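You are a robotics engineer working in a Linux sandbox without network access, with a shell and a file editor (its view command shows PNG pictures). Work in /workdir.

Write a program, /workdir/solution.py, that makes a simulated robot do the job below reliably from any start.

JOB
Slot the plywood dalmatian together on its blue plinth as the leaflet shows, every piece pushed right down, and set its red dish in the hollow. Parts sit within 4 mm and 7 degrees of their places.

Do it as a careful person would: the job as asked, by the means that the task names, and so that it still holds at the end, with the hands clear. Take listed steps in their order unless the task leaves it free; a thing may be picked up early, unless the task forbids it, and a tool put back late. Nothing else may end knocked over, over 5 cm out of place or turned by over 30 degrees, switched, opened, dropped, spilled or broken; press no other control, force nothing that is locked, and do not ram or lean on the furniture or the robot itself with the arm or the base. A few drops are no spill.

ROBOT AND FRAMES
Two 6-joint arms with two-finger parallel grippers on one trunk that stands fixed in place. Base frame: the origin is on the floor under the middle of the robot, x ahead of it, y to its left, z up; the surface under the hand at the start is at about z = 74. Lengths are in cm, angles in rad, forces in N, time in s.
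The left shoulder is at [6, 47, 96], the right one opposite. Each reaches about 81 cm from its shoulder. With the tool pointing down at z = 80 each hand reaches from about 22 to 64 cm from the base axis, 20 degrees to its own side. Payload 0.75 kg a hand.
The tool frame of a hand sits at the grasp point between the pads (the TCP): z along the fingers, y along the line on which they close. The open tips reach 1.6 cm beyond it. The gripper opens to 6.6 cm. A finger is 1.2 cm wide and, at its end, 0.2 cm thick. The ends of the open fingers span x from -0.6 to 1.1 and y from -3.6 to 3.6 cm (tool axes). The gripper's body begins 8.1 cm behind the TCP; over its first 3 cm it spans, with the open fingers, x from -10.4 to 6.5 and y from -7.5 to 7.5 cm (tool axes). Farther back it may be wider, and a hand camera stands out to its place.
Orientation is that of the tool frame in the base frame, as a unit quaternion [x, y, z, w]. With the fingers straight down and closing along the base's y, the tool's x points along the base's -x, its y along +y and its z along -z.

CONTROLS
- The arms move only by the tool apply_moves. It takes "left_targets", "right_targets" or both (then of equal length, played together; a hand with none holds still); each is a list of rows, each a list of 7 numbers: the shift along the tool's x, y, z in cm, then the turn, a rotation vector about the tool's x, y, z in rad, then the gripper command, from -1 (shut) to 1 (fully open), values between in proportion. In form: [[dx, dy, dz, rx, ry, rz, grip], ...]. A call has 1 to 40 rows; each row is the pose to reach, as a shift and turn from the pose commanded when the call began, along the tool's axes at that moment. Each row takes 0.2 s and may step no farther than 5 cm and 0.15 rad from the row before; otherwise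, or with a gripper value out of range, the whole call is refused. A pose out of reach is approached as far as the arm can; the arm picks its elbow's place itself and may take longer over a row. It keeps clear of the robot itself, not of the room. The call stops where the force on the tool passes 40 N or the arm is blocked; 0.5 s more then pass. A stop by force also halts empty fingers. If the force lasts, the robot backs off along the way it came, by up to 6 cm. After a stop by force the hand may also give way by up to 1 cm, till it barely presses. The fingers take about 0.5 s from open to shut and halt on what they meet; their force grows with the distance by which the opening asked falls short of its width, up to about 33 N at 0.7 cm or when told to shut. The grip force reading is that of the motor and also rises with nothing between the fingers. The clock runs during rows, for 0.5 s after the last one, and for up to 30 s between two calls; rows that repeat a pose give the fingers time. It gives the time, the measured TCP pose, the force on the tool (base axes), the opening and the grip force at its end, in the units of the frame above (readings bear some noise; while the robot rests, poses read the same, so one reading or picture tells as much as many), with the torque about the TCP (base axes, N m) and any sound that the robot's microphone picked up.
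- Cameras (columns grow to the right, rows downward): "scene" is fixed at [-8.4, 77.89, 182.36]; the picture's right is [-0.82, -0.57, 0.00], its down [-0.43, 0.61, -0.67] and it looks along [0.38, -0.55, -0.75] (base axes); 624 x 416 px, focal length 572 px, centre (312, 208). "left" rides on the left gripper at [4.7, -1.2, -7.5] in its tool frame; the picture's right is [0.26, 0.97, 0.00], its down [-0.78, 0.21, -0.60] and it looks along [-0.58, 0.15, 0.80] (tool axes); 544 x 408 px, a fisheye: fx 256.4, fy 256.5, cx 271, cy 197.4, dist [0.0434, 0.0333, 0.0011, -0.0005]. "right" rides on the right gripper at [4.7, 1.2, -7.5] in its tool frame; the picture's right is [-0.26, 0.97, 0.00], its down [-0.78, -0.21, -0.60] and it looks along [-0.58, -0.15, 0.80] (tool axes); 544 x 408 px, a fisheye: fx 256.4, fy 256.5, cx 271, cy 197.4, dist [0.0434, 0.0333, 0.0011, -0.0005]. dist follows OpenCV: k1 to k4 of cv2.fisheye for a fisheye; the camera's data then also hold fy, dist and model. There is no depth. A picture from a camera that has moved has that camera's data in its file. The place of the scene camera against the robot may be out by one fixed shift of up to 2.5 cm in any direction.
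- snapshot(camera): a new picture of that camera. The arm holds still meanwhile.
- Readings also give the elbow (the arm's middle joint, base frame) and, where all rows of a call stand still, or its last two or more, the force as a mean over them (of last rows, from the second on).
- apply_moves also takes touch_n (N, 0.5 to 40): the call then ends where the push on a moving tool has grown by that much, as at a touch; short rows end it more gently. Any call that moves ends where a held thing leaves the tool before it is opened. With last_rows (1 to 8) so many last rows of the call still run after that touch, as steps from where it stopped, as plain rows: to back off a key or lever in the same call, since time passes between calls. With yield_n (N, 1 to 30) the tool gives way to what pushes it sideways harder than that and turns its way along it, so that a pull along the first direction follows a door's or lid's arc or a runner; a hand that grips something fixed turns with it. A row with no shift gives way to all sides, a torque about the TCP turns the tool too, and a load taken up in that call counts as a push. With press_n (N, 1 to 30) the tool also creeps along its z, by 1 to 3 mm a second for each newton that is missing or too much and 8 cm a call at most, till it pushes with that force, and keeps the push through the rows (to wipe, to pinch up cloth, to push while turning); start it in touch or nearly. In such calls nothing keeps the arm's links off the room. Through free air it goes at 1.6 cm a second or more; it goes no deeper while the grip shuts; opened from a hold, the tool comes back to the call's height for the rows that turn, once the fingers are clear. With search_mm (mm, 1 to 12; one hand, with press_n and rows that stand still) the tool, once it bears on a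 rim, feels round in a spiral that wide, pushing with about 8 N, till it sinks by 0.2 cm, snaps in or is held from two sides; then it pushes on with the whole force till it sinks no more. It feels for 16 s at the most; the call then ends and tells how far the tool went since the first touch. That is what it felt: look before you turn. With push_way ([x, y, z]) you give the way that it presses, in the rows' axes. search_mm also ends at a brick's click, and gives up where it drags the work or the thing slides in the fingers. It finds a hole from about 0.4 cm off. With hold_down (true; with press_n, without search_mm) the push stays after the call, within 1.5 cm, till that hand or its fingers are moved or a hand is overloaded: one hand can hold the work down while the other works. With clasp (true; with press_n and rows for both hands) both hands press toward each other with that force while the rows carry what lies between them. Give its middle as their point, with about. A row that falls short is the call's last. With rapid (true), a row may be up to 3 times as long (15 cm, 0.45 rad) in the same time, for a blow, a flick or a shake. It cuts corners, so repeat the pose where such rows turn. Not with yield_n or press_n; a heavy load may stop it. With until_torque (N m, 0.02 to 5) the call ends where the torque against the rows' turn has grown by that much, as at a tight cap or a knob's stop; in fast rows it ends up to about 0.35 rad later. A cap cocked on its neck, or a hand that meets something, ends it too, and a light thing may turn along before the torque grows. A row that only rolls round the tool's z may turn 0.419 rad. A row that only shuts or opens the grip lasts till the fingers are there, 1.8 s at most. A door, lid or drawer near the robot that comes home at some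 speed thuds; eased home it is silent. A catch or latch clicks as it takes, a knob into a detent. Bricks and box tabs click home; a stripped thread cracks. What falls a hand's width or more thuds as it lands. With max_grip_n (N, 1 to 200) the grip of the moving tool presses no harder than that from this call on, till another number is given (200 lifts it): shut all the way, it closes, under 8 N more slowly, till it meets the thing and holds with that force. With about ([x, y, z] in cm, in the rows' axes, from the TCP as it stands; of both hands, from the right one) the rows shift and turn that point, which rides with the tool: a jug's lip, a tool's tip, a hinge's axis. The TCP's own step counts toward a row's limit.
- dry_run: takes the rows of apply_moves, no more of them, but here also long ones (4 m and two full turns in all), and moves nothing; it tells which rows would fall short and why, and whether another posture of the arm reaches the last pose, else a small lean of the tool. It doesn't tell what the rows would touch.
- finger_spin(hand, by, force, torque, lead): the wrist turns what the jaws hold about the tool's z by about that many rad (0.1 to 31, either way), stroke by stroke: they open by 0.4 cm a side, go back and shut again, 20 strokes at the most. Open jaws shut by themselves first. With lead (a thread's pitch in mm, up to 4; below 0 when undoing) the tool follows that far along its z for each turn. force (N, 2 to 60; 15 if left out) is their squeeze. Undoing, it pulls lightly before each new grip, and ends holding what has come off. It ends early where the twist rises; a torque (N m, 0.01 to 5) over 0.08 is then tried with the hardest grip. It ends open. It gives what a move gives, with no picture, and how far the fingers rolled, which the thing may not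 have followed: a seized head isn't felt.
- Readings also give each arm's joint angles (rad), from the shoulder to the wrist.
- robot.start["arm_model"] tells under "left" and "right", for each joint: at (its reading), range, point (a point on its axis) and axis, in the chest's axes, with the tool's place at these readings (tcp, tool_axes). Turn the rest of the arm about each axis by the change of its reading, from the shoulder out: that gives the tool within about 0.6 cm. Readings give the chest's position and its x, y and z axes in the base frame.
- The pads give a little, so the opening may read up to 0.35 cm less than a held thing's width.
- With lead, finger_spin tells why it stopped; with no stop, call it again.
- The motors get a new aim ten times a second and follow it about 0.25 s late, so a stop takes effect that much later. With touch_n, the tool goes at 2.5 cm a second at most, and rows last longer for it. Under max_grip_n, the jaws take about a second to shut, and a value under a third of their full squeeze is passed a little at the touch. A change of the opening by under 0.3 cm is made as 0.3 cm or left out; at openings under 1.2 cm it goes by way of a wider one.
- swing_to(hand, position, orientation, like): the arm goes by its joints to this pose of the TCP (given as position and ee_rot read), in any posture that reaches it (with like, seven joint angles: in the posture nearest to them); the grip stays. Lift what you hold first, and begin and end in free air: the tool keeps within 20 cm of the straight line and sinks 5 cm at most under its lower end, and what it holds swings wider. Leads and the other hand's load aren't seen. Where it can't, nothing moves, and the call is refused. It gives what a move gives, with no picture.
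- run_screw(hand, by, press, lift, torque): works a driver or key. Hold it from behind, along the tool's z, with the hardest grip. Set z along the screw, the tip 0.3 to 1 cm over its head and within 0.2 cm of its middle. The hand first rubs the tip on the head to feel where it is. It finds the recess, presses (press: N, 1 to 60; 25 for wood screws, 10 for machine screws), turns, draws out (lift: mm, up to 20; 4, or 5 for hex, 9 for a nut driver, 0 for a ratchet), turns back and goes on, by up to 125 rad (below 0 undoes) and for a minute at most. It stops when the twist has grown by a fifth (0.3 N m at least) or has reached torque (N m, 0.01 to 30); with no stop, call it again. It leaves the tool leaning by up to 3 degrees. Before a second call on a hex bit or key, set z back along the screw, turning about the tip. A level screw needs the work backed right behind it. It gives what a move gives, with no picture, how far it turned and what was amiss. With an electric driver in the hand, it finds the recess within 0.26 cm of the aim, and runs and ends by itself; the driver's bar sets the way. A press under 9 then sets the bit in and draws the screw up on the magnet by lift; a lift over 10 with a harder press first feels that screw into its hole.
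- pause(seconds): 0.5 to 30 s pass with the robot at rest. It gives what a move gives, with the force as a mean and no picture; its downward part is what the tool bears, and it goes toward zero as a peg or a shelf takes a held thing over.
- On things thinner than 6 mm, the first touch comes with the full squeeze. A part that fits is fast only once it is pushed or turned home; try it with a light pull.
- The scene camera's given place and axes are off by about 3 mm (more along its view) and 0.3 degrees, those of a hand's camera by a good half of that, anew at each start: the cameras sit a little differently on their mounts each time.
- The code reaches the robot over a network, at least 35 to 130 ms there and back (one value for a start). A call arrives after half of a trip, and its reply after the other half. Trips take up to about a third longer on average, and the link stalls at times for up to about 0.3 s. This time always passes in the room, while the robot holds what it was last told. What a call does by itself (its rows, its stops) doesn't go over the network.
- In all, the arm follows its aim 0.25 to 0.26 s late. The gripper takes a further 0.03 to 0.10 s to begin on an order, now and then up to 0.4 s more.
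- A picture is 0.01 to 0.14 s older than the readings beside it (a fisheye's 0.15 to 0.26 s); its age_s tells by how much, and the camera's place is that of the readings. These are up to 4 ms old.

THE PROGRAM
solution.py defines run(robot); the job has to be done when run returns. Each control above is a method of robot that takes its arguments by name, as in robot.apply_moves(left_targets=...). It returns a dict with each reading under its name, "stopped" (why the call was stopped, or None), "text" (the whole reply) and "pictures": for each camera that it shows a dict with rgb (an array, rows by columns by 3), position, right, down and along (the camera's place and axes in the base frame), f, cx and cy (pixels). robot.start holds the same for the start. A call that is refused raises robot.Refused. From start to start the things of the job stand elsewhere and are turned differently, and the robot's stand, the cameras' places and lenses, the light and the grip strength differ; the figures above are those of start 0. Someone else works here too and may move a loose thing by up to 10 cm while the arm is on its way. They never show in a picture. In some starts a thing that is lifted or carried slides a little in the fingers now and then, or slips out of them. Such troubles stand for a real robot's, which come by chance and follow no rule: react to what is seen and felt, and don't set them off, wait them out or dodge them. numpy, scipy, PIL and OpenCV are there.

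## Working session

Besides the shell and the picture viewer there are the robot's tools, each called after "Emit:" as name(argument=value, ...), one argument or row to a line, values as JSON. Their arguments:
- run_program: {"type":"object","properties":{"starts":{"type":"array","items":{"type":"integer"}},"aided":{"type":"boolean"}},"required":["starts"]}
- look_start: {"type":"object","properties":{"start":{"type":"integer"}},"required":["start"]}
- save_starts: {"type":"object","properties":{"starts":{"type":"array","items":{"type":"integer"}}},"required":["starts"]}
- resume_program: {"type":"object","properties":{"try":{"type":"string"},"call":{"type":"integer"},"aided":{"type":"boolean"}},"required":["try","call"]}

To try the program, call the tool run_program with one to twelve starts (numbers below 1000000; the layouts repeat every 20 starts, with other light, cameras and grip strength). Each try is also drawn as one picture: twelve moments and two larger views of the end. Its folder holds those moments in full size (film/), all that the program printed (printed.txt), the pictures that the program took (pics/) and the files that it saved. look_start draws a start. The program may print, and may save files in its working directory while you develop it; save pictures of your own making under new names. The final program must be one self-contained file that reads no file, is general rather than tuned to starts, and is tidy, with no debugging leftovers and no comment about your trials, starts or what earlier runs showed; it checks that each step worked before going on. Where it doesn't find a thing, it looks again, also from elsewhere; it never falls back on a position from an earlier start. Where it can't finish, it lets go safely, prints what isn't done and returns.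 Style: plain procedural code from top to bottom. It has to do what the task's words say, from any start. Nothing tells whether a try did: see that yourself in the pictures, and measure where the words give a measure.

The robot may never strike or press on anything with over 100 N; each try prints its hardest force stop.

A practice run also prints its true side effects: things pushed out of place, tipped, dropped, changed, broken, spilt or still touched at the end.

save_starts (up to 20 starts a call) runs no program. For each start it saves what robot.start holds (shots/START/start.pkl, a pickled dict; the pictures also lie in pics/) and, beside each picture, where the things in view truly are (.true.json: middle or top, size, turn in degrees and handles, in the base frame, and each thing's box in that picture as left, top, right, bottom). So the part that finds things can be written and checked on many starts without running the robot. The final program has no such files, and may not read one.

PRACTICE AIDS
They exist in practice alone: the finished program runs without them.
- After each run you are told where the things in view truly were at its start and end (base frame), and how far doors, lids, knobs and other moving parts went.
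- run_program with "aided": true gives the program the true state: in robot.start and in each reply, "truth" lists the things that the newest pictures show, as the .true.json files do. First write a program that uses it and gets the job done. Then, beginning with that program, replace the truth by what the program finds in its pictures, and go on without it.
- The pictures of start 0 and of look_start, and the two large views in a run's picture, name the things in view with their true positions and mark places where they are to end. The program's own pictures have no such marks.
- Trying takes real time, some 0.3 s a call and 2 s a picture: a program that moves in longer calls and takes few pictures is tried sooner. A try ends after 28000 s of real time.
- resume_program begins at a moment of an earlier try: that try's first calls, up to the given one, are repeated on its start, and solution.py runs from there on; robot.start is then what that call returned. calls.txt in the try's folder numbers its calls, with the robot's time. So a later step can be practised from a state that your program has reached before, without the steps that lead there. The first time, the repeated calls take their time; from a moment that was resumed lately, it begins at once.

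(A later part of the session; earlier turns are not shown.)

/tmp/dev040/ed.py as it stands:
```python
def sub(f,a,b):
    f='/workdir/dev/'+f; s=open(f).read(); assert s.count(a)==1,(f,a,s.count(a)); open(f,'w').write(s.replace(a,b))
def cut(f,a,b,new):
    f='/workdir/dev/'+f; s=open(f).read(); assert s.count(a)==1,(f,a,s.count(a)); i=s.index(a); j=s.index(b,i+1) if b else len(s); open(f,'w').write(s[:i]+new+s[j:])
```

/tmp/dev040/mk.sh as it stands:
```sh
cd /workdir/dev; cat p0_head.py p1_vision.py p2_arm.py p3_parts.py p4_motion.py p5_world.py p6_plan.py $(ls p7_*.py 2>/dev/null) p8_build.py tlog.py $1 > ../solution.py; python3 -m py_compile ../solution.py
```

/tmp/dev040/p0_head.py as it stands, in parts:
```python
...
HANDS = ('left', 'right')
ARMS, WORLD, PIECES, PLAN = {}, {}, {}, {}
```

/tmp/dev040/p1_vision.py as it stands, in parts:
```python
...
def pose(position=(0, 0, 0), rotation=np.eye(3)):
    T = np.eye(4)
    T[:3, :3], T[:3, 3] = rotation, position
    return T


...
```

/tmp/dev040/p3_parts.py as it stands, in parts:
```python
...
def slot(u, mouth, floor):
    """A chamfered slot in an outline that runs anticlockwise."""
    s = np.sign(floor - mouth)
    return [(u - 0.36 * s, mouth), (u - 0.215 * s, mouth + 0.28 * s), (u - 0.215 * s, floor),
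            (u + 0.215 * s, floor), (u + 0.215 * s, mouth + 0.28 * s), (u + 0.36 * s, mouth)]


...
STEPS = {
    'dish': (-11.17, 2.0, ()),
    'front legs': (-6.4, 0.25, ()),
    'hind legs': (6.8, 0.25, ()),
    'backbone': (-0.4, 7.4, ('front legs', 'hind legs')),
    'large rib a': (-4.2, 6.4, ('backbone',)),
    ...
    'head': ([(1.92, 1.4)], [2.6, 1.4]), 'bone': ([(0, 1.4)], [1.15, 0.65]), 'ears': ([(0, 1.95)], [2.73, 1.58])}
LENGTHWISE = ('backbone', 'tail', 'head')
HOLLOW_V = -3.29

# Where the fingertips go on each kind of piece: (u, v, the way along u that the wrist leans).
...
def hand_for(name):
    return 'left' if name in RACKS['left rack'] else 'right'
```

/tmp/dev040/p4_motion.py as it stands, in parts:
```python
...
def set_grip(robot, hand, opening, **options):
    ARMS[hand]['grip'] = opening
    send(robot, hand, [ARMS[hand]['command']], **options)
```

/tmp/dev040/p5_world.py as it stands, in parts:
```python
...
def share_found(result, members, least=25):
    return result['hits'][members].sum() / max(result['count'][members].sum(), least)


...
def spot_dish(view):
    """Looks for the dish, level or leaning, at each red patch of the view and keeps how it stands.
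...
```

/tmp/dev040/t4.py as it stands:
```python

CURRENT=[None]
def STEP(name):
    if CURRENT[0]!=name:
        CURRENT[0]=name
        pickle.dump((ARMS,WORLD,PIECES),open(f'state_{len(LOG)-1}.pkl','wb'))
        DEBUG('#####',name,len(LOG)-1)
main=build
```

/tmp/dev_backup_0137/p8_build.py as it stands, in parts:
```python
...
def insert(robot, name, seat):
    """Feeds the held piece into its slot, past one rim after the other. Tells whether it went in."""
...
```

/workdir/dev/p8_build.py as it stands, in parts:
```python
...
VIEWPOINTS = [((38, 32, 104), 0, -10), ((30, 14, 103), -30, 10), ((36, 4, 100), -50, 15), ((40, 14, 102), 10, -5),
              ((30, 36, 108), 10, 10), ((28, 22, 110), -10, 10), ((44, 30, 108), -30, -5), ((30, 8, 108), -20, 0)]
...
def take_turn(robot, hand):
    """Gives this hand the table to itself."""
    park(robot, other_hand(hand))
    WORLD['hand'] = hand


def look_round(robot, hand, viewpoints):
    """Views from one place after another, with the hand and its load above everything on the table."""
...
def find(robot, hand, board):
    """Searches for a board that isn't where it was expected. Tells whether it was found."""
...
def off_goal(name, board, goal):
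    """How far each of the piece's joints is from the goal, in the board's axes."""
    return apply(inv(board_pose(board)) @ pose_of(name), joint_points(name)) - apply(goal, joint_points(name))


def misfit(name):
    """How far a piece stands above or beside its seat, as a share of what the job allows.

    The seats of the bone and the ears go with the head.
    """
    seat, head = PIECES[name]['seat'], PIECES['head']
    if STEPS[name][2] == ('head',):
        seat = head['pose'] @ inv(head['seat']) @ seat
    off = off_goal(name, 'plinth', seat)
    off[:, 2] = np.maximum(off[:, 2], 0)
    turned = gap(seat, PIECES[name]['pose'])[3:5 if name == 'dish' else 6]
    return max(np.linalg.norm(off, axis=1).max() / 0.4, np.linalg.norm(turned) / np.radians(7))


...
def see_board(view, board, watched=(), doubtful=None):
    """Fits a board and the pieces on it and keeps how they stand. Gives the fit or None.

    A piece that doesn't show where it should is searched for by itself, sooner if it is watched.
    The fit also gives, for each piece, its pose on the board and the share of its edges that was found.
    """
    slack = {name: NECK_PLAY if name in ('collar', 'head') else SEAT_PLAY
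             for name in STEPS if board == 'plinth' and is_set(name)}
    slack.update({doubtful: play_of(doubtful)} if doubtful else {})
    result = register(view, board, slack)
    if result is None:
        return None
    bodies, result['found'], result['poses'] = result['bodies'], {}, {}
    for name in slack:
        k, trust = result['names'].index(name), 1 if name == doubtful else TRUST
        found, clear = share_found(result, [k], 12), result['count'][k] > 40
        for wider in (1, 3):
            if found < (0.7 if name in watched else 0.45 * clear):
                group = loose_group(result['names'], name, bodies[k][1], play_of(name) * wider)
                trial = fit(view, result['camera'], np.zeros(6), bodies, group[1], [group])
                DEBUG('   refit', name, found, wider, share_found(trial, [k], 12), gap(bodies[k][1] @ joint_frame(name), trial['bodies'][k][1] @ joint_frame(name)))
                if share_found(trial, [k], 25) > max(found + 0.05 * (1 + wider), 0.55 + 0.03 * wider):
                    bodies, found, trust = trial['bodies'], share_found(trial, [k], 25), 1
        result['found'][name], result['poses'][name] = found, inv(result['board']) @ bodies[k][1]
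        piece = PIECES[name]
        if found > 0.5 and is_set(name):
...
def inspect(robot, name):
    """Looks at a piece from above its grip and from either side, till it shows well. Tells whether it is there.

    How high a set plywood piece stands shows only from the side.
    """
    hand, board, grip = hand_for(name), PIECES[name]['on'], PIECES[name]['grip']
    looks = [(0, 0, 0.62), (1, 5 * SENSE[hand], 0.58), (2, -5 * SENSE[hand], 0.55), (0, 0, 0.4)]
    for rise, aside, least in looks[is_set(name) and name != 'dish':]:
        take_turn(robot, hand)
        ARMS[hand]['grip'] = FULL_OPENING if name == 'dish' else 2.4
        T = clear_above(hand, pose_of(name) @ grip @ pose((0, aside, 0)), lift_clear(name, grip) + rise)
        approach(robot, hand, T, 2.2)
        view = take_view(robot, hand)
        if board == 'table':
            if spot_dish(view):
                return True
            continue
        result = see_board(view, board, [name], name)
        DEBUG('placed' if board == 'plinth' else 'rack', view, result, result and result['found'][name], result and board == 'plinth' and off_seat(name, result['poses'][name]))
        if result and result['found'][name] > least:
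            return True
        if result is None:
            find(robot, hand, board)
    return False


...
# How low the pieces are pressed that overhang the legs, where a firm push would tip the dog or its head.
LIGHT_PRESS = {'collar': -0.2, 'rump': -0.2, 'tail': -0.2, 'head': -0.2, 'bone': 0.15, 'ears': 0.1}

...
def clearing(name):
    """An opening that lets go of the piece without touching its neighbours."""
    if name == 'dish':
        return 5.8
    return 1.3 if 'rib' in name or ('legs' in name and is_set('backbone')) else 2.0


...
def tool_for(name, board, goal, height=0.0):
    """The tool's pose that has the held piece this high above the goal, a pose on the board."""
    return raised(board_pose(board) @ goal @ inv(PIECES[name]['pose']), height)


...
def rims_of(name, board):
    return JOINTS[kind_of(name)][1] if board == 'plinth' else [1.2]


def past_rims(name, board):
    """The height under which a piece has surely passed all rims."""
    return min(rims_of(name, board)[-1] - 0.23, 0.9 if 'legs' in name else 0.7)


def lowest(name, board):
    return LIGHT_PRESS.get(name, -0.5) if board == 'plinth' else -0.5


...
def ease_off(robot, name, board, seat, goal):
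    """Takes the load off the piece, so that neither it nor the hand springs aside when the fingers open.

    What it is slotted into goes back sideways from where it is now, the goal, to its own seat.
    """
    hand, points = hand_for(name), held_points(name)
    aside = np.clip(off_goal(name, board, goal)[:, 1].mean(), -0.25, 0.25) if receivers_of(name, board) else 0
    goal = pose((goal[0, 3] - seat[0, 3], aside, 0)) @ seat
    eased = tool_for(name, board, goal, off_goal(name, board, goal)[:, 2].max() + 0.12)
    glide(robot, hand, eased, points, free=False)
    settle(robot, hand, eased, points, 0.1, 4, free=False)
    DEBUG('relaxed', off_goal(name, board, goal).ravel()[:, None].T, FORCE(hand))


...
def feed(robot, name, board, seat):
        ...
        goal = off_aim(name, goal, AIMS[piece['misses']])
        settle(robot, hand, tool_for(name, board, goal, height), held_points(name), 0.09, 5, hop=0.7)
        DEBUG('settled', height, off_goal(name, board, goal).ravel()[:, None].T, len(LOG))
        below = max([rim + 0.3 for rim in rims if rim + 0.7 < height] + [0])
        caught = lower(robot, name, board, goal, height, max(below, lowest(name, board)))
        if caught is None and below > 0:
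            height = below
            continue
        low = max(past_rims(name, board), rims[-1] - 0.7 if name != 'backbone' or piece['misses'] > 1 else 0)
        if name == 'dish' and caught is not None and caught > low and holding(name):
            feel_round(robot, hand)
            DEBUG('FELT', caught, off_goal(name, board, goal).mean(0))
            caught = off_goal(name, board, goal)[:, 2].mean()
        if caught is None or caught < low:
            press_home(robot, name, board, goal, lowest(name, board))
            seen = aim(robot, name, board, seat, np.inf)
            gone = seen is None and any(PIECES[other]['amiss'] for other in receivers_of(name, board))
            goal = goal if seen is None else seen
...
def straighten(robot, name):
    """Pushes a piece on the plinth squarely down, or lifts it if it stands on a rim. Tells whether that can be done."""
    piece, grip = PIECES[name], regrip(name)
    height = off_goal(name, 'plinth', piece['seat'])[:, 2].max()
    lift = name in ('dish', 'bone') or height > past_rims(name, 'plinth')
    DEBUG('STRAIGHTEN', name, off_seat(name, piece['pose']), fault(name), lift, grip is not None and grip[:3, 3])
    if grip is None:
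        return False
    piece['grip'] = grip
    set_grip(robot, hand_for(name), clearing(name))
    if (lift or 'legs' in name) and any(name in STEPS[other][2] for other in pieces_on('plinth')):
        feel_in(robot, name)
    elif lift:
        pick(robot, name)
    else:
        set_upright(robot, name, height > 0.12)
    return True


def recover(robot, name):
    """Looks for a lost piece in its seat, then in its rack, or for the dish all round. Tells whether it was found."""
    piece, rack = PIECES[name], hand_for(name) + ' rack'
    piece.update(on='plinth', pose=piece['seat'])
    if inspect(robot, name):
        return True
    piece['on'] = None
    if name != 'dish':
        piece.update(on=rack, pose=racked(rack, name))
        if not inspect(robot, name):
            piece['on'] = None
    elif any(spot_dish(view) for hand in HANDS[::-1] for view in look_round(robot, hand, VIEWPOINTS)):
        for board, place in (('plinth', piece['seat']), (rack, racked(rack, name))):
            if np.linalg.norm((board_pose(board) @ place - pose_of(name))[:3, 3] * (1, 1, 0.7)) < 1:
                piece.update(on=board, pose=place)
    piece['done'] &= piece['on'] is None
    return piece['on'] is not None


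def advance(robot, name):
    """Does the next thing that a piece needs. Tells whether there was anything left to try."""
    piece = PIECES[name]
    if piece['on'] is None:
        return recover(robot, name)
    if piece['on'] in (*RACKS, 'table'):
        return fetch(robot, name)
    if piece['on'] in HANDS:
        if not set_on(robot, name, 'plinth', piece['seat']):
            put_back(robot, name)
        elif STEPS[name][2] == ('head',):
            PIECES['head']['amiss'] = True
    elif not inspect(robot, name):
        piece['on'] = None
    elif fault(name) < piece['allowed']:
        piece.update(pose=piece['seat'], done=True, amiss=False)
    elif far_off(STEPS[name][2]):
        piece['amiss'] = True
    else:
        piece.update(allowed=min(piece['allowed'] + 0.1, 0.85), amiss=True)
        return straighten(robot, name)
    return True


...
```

```bash
cd /workdir/dev; cp -r /workdir/dev /tmp/dev046; ls ../runs | tail -5; ls ../runs/043 | head -20; for p in ears bone; do echo == $p; for r in 037 038 039 042 043; do for d in ../runs/$r*/*/ ../runs/$r*/; do [ -f $d/debug.txt ] && awk -v p=$p '/^#####/{on=($2==p)} on&&/^(press|relaxed)/{printf "%s ", $0; if ($1=="relaxed") print ""}' $d/debug.txt; done; done | sed 's/  */ /g' | cut -c1-150 | head -60; done
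```

```text
043_start167
043_start168
043_start169
044_start145
045_start145
== ears
press [[-0.05 -0.12 -0.05]] [1.1, -1.0, 3.7] relaxed [[ 0.09 0.08 -0.04]] [-2.3, 5.5, 0.2] 
press [[ 0.06 -0.12 -0.08]] [0.3, -2.3, 5.8] relaxed [[ 0.08 0.04 -0.11]] [-2.6, 5.1, 2.2] 
press [[-0.28 -0.11 -0.14]] [-0.3, -2.8, 8.9] relaxed [[ 0.11 0.14 -0.16]] [-1.1, 6.9, 0.3] 
press [[-0.03 -0.14 -0.16]] [0.1, -2.2, 5.0] relaxed [[ 0.13 0.17 -0.06]] [-3.0, 7.3, -1.5] 
press [[-0.24 0.07 -0.21]] [2.2, -2.0, 6.7] relaxed [[-0.01 0.11 -0.16]] [-6.5, 5.5, -0.1] 
press [[0.05 0.08 0.03]] [0.3, -2.9, 4.8] relaxed [[-0.09 -0.05 0.12]] [-2.6, 6.3, -0.2] 
press [[ 0.23 -0.07 -0.06]] [0.6, -1.6, 3.8] relaxed [[-0.04 0.12 0.18]] [-2.5, 4.6, -1.5] 
press [[ 0.07 -0.17 -0.08]] [1.4, -2.0, 5.7] relaxed [[ 0.24 0.01 -0.09]] [2.0, -5.8, 0.3] 
press [[ 0.12 -0.15 -0.01]] [0.6, -1.0, 6.7] relaxed [[-0.03 0.13 -0.07]] [-1.3, 3.7, -0.5] 
press [[-0.05 -0.05 -0.04]] [0.2, -4.0, 3.0] relaxed [[ 0.25 -0.07 0.26]] [-0.8, 4.8, 0.6] 
press [[ 0.09 -0.16 -0.07]] [2.1, -3.9, 6.7] relaxed [[-0.03 0.04 -0.12]] [-1.5, 3.6, 2.2] 
press [[-0.02 -0.28 -0.09]] [0.7, -1.7, 6.9] relaxed [[ 0.02 -0.1 -0.06]] [2.8, -6.2, 2.3] 
press [[-0.05 -0.24 0.1 ]] [1.1, -6.1, 5.4] press [[-0.02 -0.29 0.05]] [1.4, -5.2, 5.3] press [[-0.13 -0.26 0.06]] [1.8, -5.7, 4.8] press [[-0.09 -0.0
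press [[-0.13 -0.12 0.01]] [1.1, -9.7, 4.7] relaxed [[ 0. -0.23 0.13]] [2.3, -10.4, 3.2] 
press [[-0.02 -0.24 0.12]] [1.8, -10.1, 2.6] press [[ 0.11 -0.09 0.01]] [0.4, -0.8, 5.4] relaxed [[ 0.01 0.01 -0.08]] [2.8, -5.0, 1.3] 
press [[-0.08 -0.1 -0.15]] [0.3, -2.4, 5.5] relaxed [[ 0.2 -0.02 -0.06]] [-0.4, 6.6, -0.2] 
press [[ 0.04 -0.15 -0.02]] [0.5, -1.6, 4.0] relaxed [[-0.08 0.07 -0.08]] [-1.8, 4.9, -0.1] 
press [[-0.08 -0.29 0.05]] [2.0, -5.1, 4.3] press [[-0.14 -0.3 0.04]] [0.9, -5.6, 3.4] press [[-0.12 -0.27 0.03]] [-2.0, 2.2, 5.6] press [[ 0.14 -0.32
press [[-0. -0.3 -0.12]] [1.4, -4.8, 5.3] relaxed [[ 0.04 0.07 -0. ]] [-1.0, 3.4, 1.0] 
press [[ 0.21 -0.24 0.15]] [0.0, -0.2, 6.9] press [[ 0.12 -0.24 0.13]] [3.3, -7.7, 4.8] press [[-0.04 0.08 -0.15]] [0.7, -0.9, 4.1] relaxed [[ 0.02 -0
press [[ 0.2 0.05 -0.04]] [-0.9, 4.0, -1.1] relaxed [[ 0.12 -0.02 -0.01]] [-1.1, 1.6, 0.3] 
press [[-0.16 0.09 0.09]] [-2.0, 4.0, -1.1] relaxed [[0.04 0.02 0.35]] [-2.4, 1.7, -0.5] 
press [[-0.01 -0.04 0.17]] [-1.1, 1.2, 1.7] relaxed [[-0.14 0.13 0.08]] [-3.5, 4.7, -0.3] 
press [[-0.07 -0.01 0.13]] [-0.5, 1.9, 1.1] relaxed [[ 0.06 -0.08 0.37]] [-2.5, 6.4, -2.1] 
press [[ 0.07 -0.01 -0.04]] [-1.3, 5.6, 0.0] relaxed [[-0.01 -0.01 -0.03]] [-2.3, 4.7, -0.3] 
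press [[0.13 0.02 0.15]] [1.1, 0.9, 1.6] relaxed [[-0.13 -0.05 0.27]] [0.8, -1.7, -0.9] 
press [[0.02 0.03 0.17]] [0.5, -1.2, 3.5] relaxed [[-0.08 -0.06 0.32]] [-6.8, 6.3, -2.0] 
press [[ 0.04 0.1 -0.09]] [1.4, -7.6, 1.9] relaxed [[0.08 0. 0.11]] [1.5, -2.5, -1.3] 
press [[0.14 0.03 0.25]] [0.2, 0.4, 0.9] relaxed [[0.03 0.06 0.27]] [-2.5, 4.7, -1.1] 
press [[-0.06 0.2 -0.13]] [-2.4, 6.8, -1.3] relaxed [[ 0. 0.16 -0.12]] [-3.5, 6.8, -0.3] 
press [[0.04 0.12 0.24]] [-0.1, -0.1, 1.8] relaxed [[-0.01 -0.05 0.22]] [2.0, -3.6, -0.4] 
press [[-0.08 -0.04 0.18]] [1.0, -2.3, 2.0] relaxed [[-0.04 0.12 0.29]] [-3.5, 7.3, -1.1] 
press [[ 0.18 -0.18 0.05]] [0.1, -2.3, 2.2] relaxed [[-0. -0.04 0.11]] [1.8, -7.7, 1.0] 
press [[0.02 0.03 0.03]] [-0.1, -0.2, 2.3] relaxed [[ 0.07 -0.06 0.27]] [-2.1, 6.4, -0.7] 
press [[0.03 0.02 0.18]] [-0.3, -1.4, 2.2] relaxed [[ 0.02 -0.09 0.1 ]] [3.2, -6.2, 0.5] 
press [[ 0.03 -0.04 0.32]] [0.9, 0.3, 1.3] relaxed [[-0.05 0.09 0.31]] [-0.2, 0.1, 2.2] 
press [[0.01 0.05 0.13]] [-0.1, -0.2, 0.9] relaxed [[ 0.05 -0.05 0.14]] [2.6, -5.6, -0.4] 
press [[ 0.07 0.08 -0.05]] [1.4, -1.1, 2.5] relaxed [[-0.03 0.07 -0.12]] [4.9, -8.0, 1.6] 
press [[-0.09 -0.13 0.59]] [0.5, -4.3, 5.6] relaxed [[0.1 0.1 0.98]] [-2.9, 7.0, -1.1] 
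press [[ 0.01 -0.05 0.16]] [0.8, -0.7, 2.2] relaxed [[0.01 0.07 0.26]] [-3.7, 5.0, -1.5] 
press [[-0.05 0.08 0.06]] [-3.1, 8.3, -1.3] relaxed [[-0.06 -0.03 -0.05]] [3.3, -7.5, 1.1] 
press [[-0.11 -0.08 -0.07]] [0.9, -2.8, 0.0] relaxed [[ 0.2 -0.07 0.03]] [-2.9, 5.0, -1.4] 
press [[-0.14 -0.41 0.69]] [1.9, -5.5, 7.6] press [[-0.13 0.07 -0.02]] [0.6, -10.2, 1.0] relaxed [[ 0.17 -0.17 0.02]] [1.1, -8.8, -0.2] 
press [[-0.01 -0.02 0.04]] [0.7, -3.5, 0.8] relaxed [[-0.04 -0.08 0.06]] [3.2, -5.9, 0.4] 
== bone
press [[-0.08 0.03 0.05]] [0.2, 1.2, 1.1] relaxed [[-0.07 0.02 0. ]] [-1.4, -1.2, -0.1] 
press [[0.1 0.11 0.06]] [0.9, 3.2, 0.9] relaxed [[-0.17 -0.01 -0.13]] [0.5, -0.4, -1.9] 
press [[-0.3 0. 0.17]] [-3.7, -3.3, 2.7] press [[-0.02 0.03 0.21]] [0.0, 0.3, 3.1] relaxed [[ 0.05 -0. 0.24]] [-2.6, -4.8, -1.4] 
press [[0.03 0.01 0.11]] [0.2, -0.2, 2.6] relaxed [[-0.08 -0.06 0.13]] [-1.4, -3.6, -0.8] 
press [[ 0. -0.06 0.18]] [0.1, 0.7, 2.4] relaxed [[-0.01 -0.04 0.29]] [-1.5, -2.7, 0.7] 
press [[-0.04 -0.13 0.27]] [-1.7, -0.5, 1.3] relaxed [[0.18 0.12 0.01]] [-7.4, -4.8, -1.3] 
press [[ 0.06 -0. 0.21]] [-4.5, -9.0, -0.7] relaxed [[-0.02 0.03 0.58]] [-2.8, -7.9, -1.0] 
press [[0.02 0.09 0.06]] [0.5, 2.1, 1.4] relaxed [[ 0.04 -0.07 0.05]] [1.7, 4.2, -0.5] 
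press [[ 0.06 -0.12 0.13]] [0.5, 0.4, 2.8] relaxed [[-0.1 -0.06 0.27]] [2.5, 4.9, 0.2] 
press [[0.08 0.08 0.22]] [-2.7, -2.6, -0.8] relaxed [[-0.06 0.02 0.25]] [2.6, 5.0, 0.5] 
press [[0.06 0.02 0.21]] [-2.1, -2.8, -0.6] relaxed [[-0.03 0.08 0.35]] [0.3, 1.6, -2.1] 
press [[ 0.02 -0.06 0.15]] [2.2, 4.1, -0.8] relaxed [[ 0.03 -0.02 0.17]] [1.5, 5.3, -0.3] 
press [[-0.02 -0.09 0.09]] [1.1, 0.8, 2.1] relaxed [[-0. -0.09 0.21]] [-1.7, -4.3, -1.1] 
press [[-0.07 -0. 0.02]] [-0.4, -0.4, 1.3] relaxed [[-0.05 -0.08 0.12]] [3.4, 6.3, -1.1] 
press [[-0.07 0.12 0.04]] [3.1, 6.3, -0.4] relaxed [[-0.02 -0.03 0.23]] [-1.0, -1.5, -2.7] 
press [[ 0.12 -0.07 0. ]] [0.0, 2.2, 3.3] relaxed [[ 0.03 -0.09 -0.02]] [-0.5, 2.4, 1.7] 
press [[ 0.09 -0.12 0.07]] [0.9, -0.3, 2.2] relaxed [[-0.07 -0. 0.05]] [-3.0, -2.6, -1.8] 
press [[ 0.01 -0.05 0.22]] [-0.1, 0.5, 1.7] relaxed [[-0.02 -0.04 0.18]] [-1.9, -2.8, -0.6] 
press [[0.06 0.02 0.14]] [-0.9, 0.1, 2.4] relaxed [[-0.04 -0.05 0.4 ]] [3.3, 5.6, 0.6] 
press [[-0.05 -0.05 0.21]] [0.0, 0.0, 2.4] relaxed [[-0.16 -0.03 0.28]] [-0.9, -3.9, -0.5] 
press [[0.05 0.04 0.15]] [0.7, 1.0, 2.1] relaxed [[-0.06 -0.07 0.15]] [-1.2, -5.7, -1.8] 
press [[-0. 0.02 0.19]] [0.3, 1.2, 2.6] relaxed [[-0.02 -0.05 0.22]] [-1.3, -3.7, -0.3] 
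press [[-0.16 -0.08 -0.04]] [-2.1, -4.0, -0.8] relaxed [[0.1 0.03 0. ]] [-1.4, -1.1, 0.4] 
press [[ 0.03 -0.01 0.2 ]] [0.5, -0.1, 1.6] relaxed [[ 0.01 -0.02 0.12]] [-0.1, -0.2, 1.1] 
press [[0.09 0.03 0.28]] [2.7, 4.7, -0.2] relaxed [[-0.02 0.02 0.55]] [-2.5, -3.9, -1.2] 
press [[ 0.01 -0.01 0.13]] [0.2, 0.8, 1.6] relaxed [[-0.03 0. 0.15]] [-1.9, -4.4, -0.1] 
press [[-0.01 0. 0.07]] [-0.1, 0.5, 3.1] relaxed [[-0.07 0.09 0.06]] [-2.8, -2.3, -1.1] 
press [[ 0.08 -0.02 0.13]] [1.2, 0.5, 2.1] relaxed [[-0. -0.12 0.12]] [-3.3, -3.8, -1.2] 
press [[ 0.08 -0.06 -0.08]] [1.9, 4.5, 0.6] relaxed [[ 0. -0.07 0.02]] [-1.4, -1.0, -2.2] 
press [[0.09 0.04 0.27]] [-3.3, -3.7, -0.7] relaxed [[0.08 0.05 0.58]] [2.0, 1.7, -1.8] 
press [[ 0.08 -0.08 0.11]] [1.3, 1.1, 2.2] relaxed [[ 0.05 -0.05 0.09]] [-3.0, -4.2, -0.8] 
press [[-0.36 0.15 0.35]] [7.6, 3.8, 0.1] press [[-0.09 0.04 0.07]] [-5.4, -3.6, 0.5] relaxed [[-0.01 0.03 0.08]] [-2.7, -2.7, 0.6] 
press [[-0.07 0.02 0.17]] [3.5, 9.7, 0.0] relaxed [[-0.03 0.05 0.3 ]] [-3.4, -4.9, -0.9] 
press [[0.06 0.02 0.18]] [1.4, 5.4, -0.3] relaxed [[-0.08 -0.04 0.2 ]] [2.0, 5.7, -0.6] 
press [[-0.04 -0.03 0.14]] [0.8, -0.7, 2.5] relaxed [[ 0.04 -0.07 0.15]] [-1.7, -1.1, -0.2] 
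press [[-0. -0.04 0.23]] [1.5, 5.0, -1.4] relaxed [[-0.04 -0.13 0.22]] [-0.4, -1.2, 0.2] 
press [[ 0.04 -0.01 0.08]] [3.9, 2.5, -0.3] relaxed [[0.01 0.06 0.28]] [0.1, 0.4, -2.5] 
press [[ 0.01 -0.07 0.17]] [0.3, 0.6, 1.8] relaxed [[-0.1 -0.04 0.35]] [-0.5, 0.0, -4.1] 
press [[-0.02 -0.02 0.12]] [0.4, 0.7, 2.3] relaxed [[-0.08 0.12 0.25]] [-0.9, -0.3, 2.2] 
press [[-0.05 0.05 0.1 ]] [-3.0, -4.9, -0.6] relaxed [[-0.07 -0.12 0.2 ]] [-4.3, -3.9, -1.1] 
press [[ 0.01 -0.03 0.14]] [1.4, 0.3, 1.8] relaxed [[-0.09 0. 0.11]] [2.8, 4.2, -0.2] 
press [[ 0.01 -0.01 0.11]] [0.8, 1.1, 1.9] relaxed [[-0.03 -0.04 0.09]] [-1.0, 0.2, 1.9] 
press [[0.03 0.02 0.16]] [-3.8, -1.4, 1.0] relaxed [[-0.05 -0. 0.27]] [-2.4, -2.5, 0.5] 
press [[ 0.04 -0.01 0.1 ]] [-0.7, -0.5, 2.5] relaxed [[-0.02 -0. 0.11]] [-1.5, -1.6, 1.2] 
press [[-0.05 0.1 0.09]] [0.1, 0.9, 2.1] relaxed [[-0.05 0.01 0.35]] [3.2, 5.2, -0.2] 
press [[0.02 0.04 0.11]] [1.4, -0.3, 2.4] relaxed [[-0.03 0.08 0.31]] [-1.3, -2.6, -0.9] 
press [[ 0.02 -0.16 -0.09]] [-2.5, -4.3, -2.4] relaxed [[-0.02 -0.07 -0.04]] [-2.4, -6.0, -0.7] 
press [[ 0.27 -0.02 0.33]] [4.7, 3.5, -1.0] relaxed [[0.07 0.06 0.37]] [-0.1, 0.8, 2.0] 
press [[ 0.08 -0.03 0.04]] [-0.2, 0.1, 1.4] relaxed [[0.09 0.05 0.02]] [-7.0, -4.1, 0.4] 
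press [[0.01 0.03 0.21]] [0.6, 2.3, 1.6] relaxed [[-0.09 0.06 0.29]] [-2.9, -3.6, -1.4] 
press [[-0.12 -0.03 0.13]] [0.2, 4.5, -1.5] relaxed [[0.08 0.02 0.31]] [-0.5, 0.5, -2.5] 
press [[0.06 0.03 0.12]] [1.4, 4.5, -0.5] relaxed [[ 0.03 -0.04 0.03]] [-1.6, -4.6, -0.4] ls: cannot access '../runs/043': No such file or directory
```

```bash
cd /workdir/dev; cat > /tmp/e1.py <<'EOF'
import sys
sys.path.insert(0,'/workdir/dev')
from ed import *
sub('p3_parts.py', "LENGTHWISE = ('backbone', 'tail', 'head')\n", "LENGTHWISE = ('backbone', 'tail', 'head')\nON_HEAD = ('bone', 'ears')\n")
sub('p8_build.py', "    if STEPS[name][2] == ('head',):\n        seat = head", "    if name in ON_HEAD:\n        seat = head")
sub('p8_build.py', "        elif STEPS[name][2] == ('head',):", "        elif name in ON_HEAD:")
sub('p8_build.py', """            if spot_dish(view):
                return True
            continue
""", """            if spot_dish(view):
                return True
            continue
""")
sub('p8_build.py', """        if result is None:
            find(robot, hand, board)
    return False
""", """        if result is None:
            find(robot, hand, board)
    if name == 'dish' and board == 'plinth':
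        # Under the head, the dish shows only from afar.
        fits = (see_board(view, board) for looker in HANDS for view in look_round(robot, looker, VIEWPOINTS[1:4]))
        return any(result and result['found'][name] > 0.6 for result in fits)
    return False
""")
sub('p8_build.py', """    set_grip(robot, hand_for(name), clearing(name))
    if (lift or""", """    take_turn(robot, hand_for(name))
    set_grip(robot, hand_for(name), clearing(name))
    if (lift or""")
sub('p8_build.py', "    piece['done'] &= piece['on'] is None\n", "    piece['done'] &= piece['on'] in (None, 'plinth')\n")
sub('p8_build.py', "'bone': 0.15, 'ears': 0.1}", "'bone': 0.05, 'ears': 0.1}")
sub('p8_build.py', """    eased = tool_for(name, board, goal, off_goal(name, board, goal)[:, 2].max() + 0.12)
""", """    eased = tool_for(name, board, goal, min(height, 0.15) if name in ON_HEAD else height)
""")
sub('p8_build.py', """    goal = pose((goal[0, 3] - seat[0, 3], aside, 0)) @ seat
""", """    goal = pose((goal[0, 3] - seat[0, 3], aside, 0)) @ seat
    height = off_goal(name, board, goal)[:, 2].max() + 0.12
""")
sub('p8_build.py', """def lowest(name, board):""", """def nearly_home(name, board):
    \"\"\"The height under which a held piece that goes no farther is taken to be in its slot.

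    The head gives way under a piece on its rim, and the backbone may stand on the rim of one pair of legs.
    \"\"\"
    if name in ON_HEAD and board == 'plinth':
        return 0.45
    if name == 'backbone' and PIECES[name]['misses'] < 2:
        return past_rims(name, board)
    return max(past_rims(name, board), rims_of(name, board)[-1] - 0.7)


def lowest(name, board):""")
sub('p8_build.py', """        low = max(past_rims(name, board), rims[-1] - 0.7 if name != 'backbone' or piece['misses'] > 1 else 0)
""", """        low = nearly_home(name, board)
""")
sub('p8_build.py', """        found, clear = share_found(result, [k], 12), result['count'][k] > 40
""", """        found, clear = share_found(result, [k], 12), result['count'][k] > 40
""")
EOF
python3 /tmp/e1.py; sh mk.sh t4.py; grep -n "amiss" p8_build.py | head -40; grep -h -B3 "AMISS .* #[0-9]* 0\.[0-3][0-9] [0-9]" ../runs/04[23]_*/debug.txt ../runs/03[789]_*/debug.txt | cut -c1-130 | head -90
```

```text
187:    return any(PIECES[name]['amiss'] and misfit(name) > 1.6 for name in names)
221:            piece['amiss'] = fault(name) > piece['allowed'] + 0.15
222:            if piece['amiss'] and piece['done']: DEBUG('  AMISS', name, view, found, off_seat(name, piece['pose']))
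226:            piece['amiss'] = True
440:    if any(PIECES[other]['amiss'] and (result['found'][other] < 0.5 or misfit(other) > most_misfit)
539:            gone = seen is None and any(PIECES[other]['amiss'] for other in receivers_of(name, board))
561:    PIECES[name].update(on=board, pose=seat, amiss=False)
705:            PIECES['head']['amiss'] = True
709:        piece.update(pose=piece['seat'], done=True, amiss=False)
711:        piece['amiss'] = True
713:        piece.update(allowed=min(piece['allowed'] + 0.1, 0.85), amiss=True)
719:    return [name for name in STEPS if PIECES[name]['amiss'] or not PIECES[name]['done']]
734:            piece.update(on='plinth', pose=piece['seat'], done=True, amiss=True)
745:            piece['amiss'] = True
##### bone 583
   refit bone 0.28 1 0.30 [-0.01  0.02  0.02  0.01  0.08  0.02]
   refit bone 0.28 3 0.33 [ 0.01  0.04  0.05 -1.65  0.8  -0.63]
  AMISS bone #585 0.28 71.14
--
##### head 500
   refit bone 0.10 1 0.16 [-0.03 -0.03 -0.02 -0.07 -1.13  0.21]
   refit bone 0.10 3 0.11 [  0.08   0.54  -0.02   0.2  -14.66  -4.64]
  AMISS bone #502 0.10 108.20
--
##### bone 502
   refit bone 0.04 1 0.02 [-0.   -0.06  0.02 -0.09 -0.32 -0.1 ]
   refit bone 0.04 3 0.23 [-0.18  0.36  0.17 -1.04 -7.7  -1.58]
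  AMISS bone #504 0.04 67.14
--
placed #506 [1509/1644] 0.07 [-0.03  0.   -0.08  0.11 -0.58  0.38]
   refit dish 0.32 1 0.29 [ 0.02 -0.02 -0.02  0.17  0.12 -0.  ]
   refit dish 0.32 3 0.00 [0. 0. 0. 0. 0. 0.]
  AMISS dish #508 0.32 50.00
--
##### bone 512
   refit bone 0.04 1 0.02 [-0.01 -0.03  0.01  0.09 -0.6   0.02]
   refit bone 0.04 3 0.30 [-0.09  0.03  0.16  0.25 -7.5   0.52]
  AMISS bone #514 0.04 64.78
--
placed #516 [1475/1636] 0.10 [ 0.01  0.03 -0.04 -0.14  0.03  0.03]
   refit dish 0.29 1 0.33 [ 0.   -0.04 -0.04  0.27  0.01  0.  ]
   refit dish 0.29 3 0.00 [0. 0. 0. 0. 0. 0.]
  AMISS dish #518 0.29 52.00
--
rack #524 [99/139] 0.41 False
   refit bone 0.07 1 0.08 [-0.   -0.    0.    0.01 -0.   -0.01]
   refit bone 0.07 3 0.44 [ 0.23 -0.26  0.35  1.64 -0.22 -0.77]
  AMISS bone #526 0.07 44.99
rack #526 [143/186] 0.07 False
   refit bone 0.03 1 0.02 [ 0.    0.    0.   -0.   -0.01  0.01]
   refit bone 0.03 3 0.16 [ 0.12 -0.07 -0.15 -0.84 -0.1  -0.11]
  AMISS bone #528 0.03 66.77
--
rack #535 [97/149] 0.39 False
   refit bone 0.08 1 0.11 [-0.01  0.    0.   -0.01 -0.01  0.01]
   refit bone 0.08 3 0.02 [ 0.02 -0.06  0.11  1.02 -0.49 -0.47]
  AMISS bone #537 0.08 41.10
rack #537 [150/189] 0.08 False
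   refit bone 0.05 1 0.06 [-0.01 -0.   -0.   -0.01  0.01  0.02]
   refit bone 0.05 3 0.14 [ 0.1  -0.11 -0.29 -1.9  -0.01 -0.26]
  AMISS bone #539 0.05 73.53
--
rack #546 [97/136] 0.42 False
   refit bone 0.07 1 0.05 [-0.01  0.   -0.   -0.01 -0.    0.01]
   refit bone 0.07 3 0.48 [ 0.06 -0.22  0.37  1.86 -0.08 -0.2 ]
  AMISS bone #548 0.07 45.65
rack #548 [151/195] 0.07 False
   refit bone 0.08 1 0.08 [-0.01 -0.   -0.01 -0.03 -0.01  0.01]
   refit bone 0.08 3 0.16 [ 0.07 -0.05 -0.09 -0.71  0.08 -0.06]
  AMISS bone #550 0.08 65.41
--
rack #558 [116/165] 0.53 False
   refit bone 0.08 1 0.10 [-0.    0.    0.   -0.01  0.    0.  ]
   refit bone 0.08 3 0.46 [ 0.13 -0.24  0.37  1.87  0.2  -0.1 ]
  AMISS bone #560 0.08 45.28
rack #560 [152/194] 0.08 False
   refit bone 0.09 1 0.06 [-0.01 -0.   -0.01 -0.03  0.01  0.03]
   refit bone 0.09 3 0.07 [ 0.29 -0.13 -0.21 -1.35  0.06 -0.65]
  AMISS bone #562 0.09 70.13
--
rack #569 [108/155] 0.37 False
   refit bone 0.15 1 0.16 [-0.    0.   -0.   -0.01 -0.    0.01]
   refit bone 0.15 3 0.50 [ 0.18 -0.21  0.33  1.57 -0.12 -0.47]
  AMISS bone #571 0.15 43.21
rack #571 [153/192] 0.15 False
   refit bone 0.08 1 0.07 [ 0.    0.    0.    0.01 -0.    0.  ]
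   refit bone 0.08 3 0.23 [ 0.3  -0.15 -0.27 -1.53  0.21 -0.68]
  AMISS bone #573 0.08 61.59
--
rack #585 [104/143] 0.43 False
   refit bone 0.18 1 0.18 [-0.   -0.   -0.    0.   -0.01  0.01]
   refit bone 0.18 3 0.49 [ 0.07 -0.2   0.34  1.65  0.   -0.1 ]
  AMISS bone #587 0.18 44.57
rack #587 [157/194] 0.18 False
   refit bone 0.08 1 0.08 [-0.    0.    0.01  0.01  0.01 -0.  ]
   refit bone 0.08 3 0.13 [-0.04 -0.06 -0.18 -1.26  0.14  0.09]
  AMISS bone #589 0.08 64.99
--
##### bone 567
   refit bone 0.31 1 0.33 [ 0.02 -0.02 -0.01 -0.04  0.1  -0.13]
   refit bone 0.31 3 0.31 [ 0.06  0.    0.02 -1.13 -0.15 -0.2 ]
  AMISS bone #569 0.31 69.37
--
  ADRIFT? #288 [(-84, np.float64(0.99)), (-80, np.float64(1.0)), (-123, np.float64(1.0))] [array([-0.03, -0.01,  0.  ]), array([-0
```

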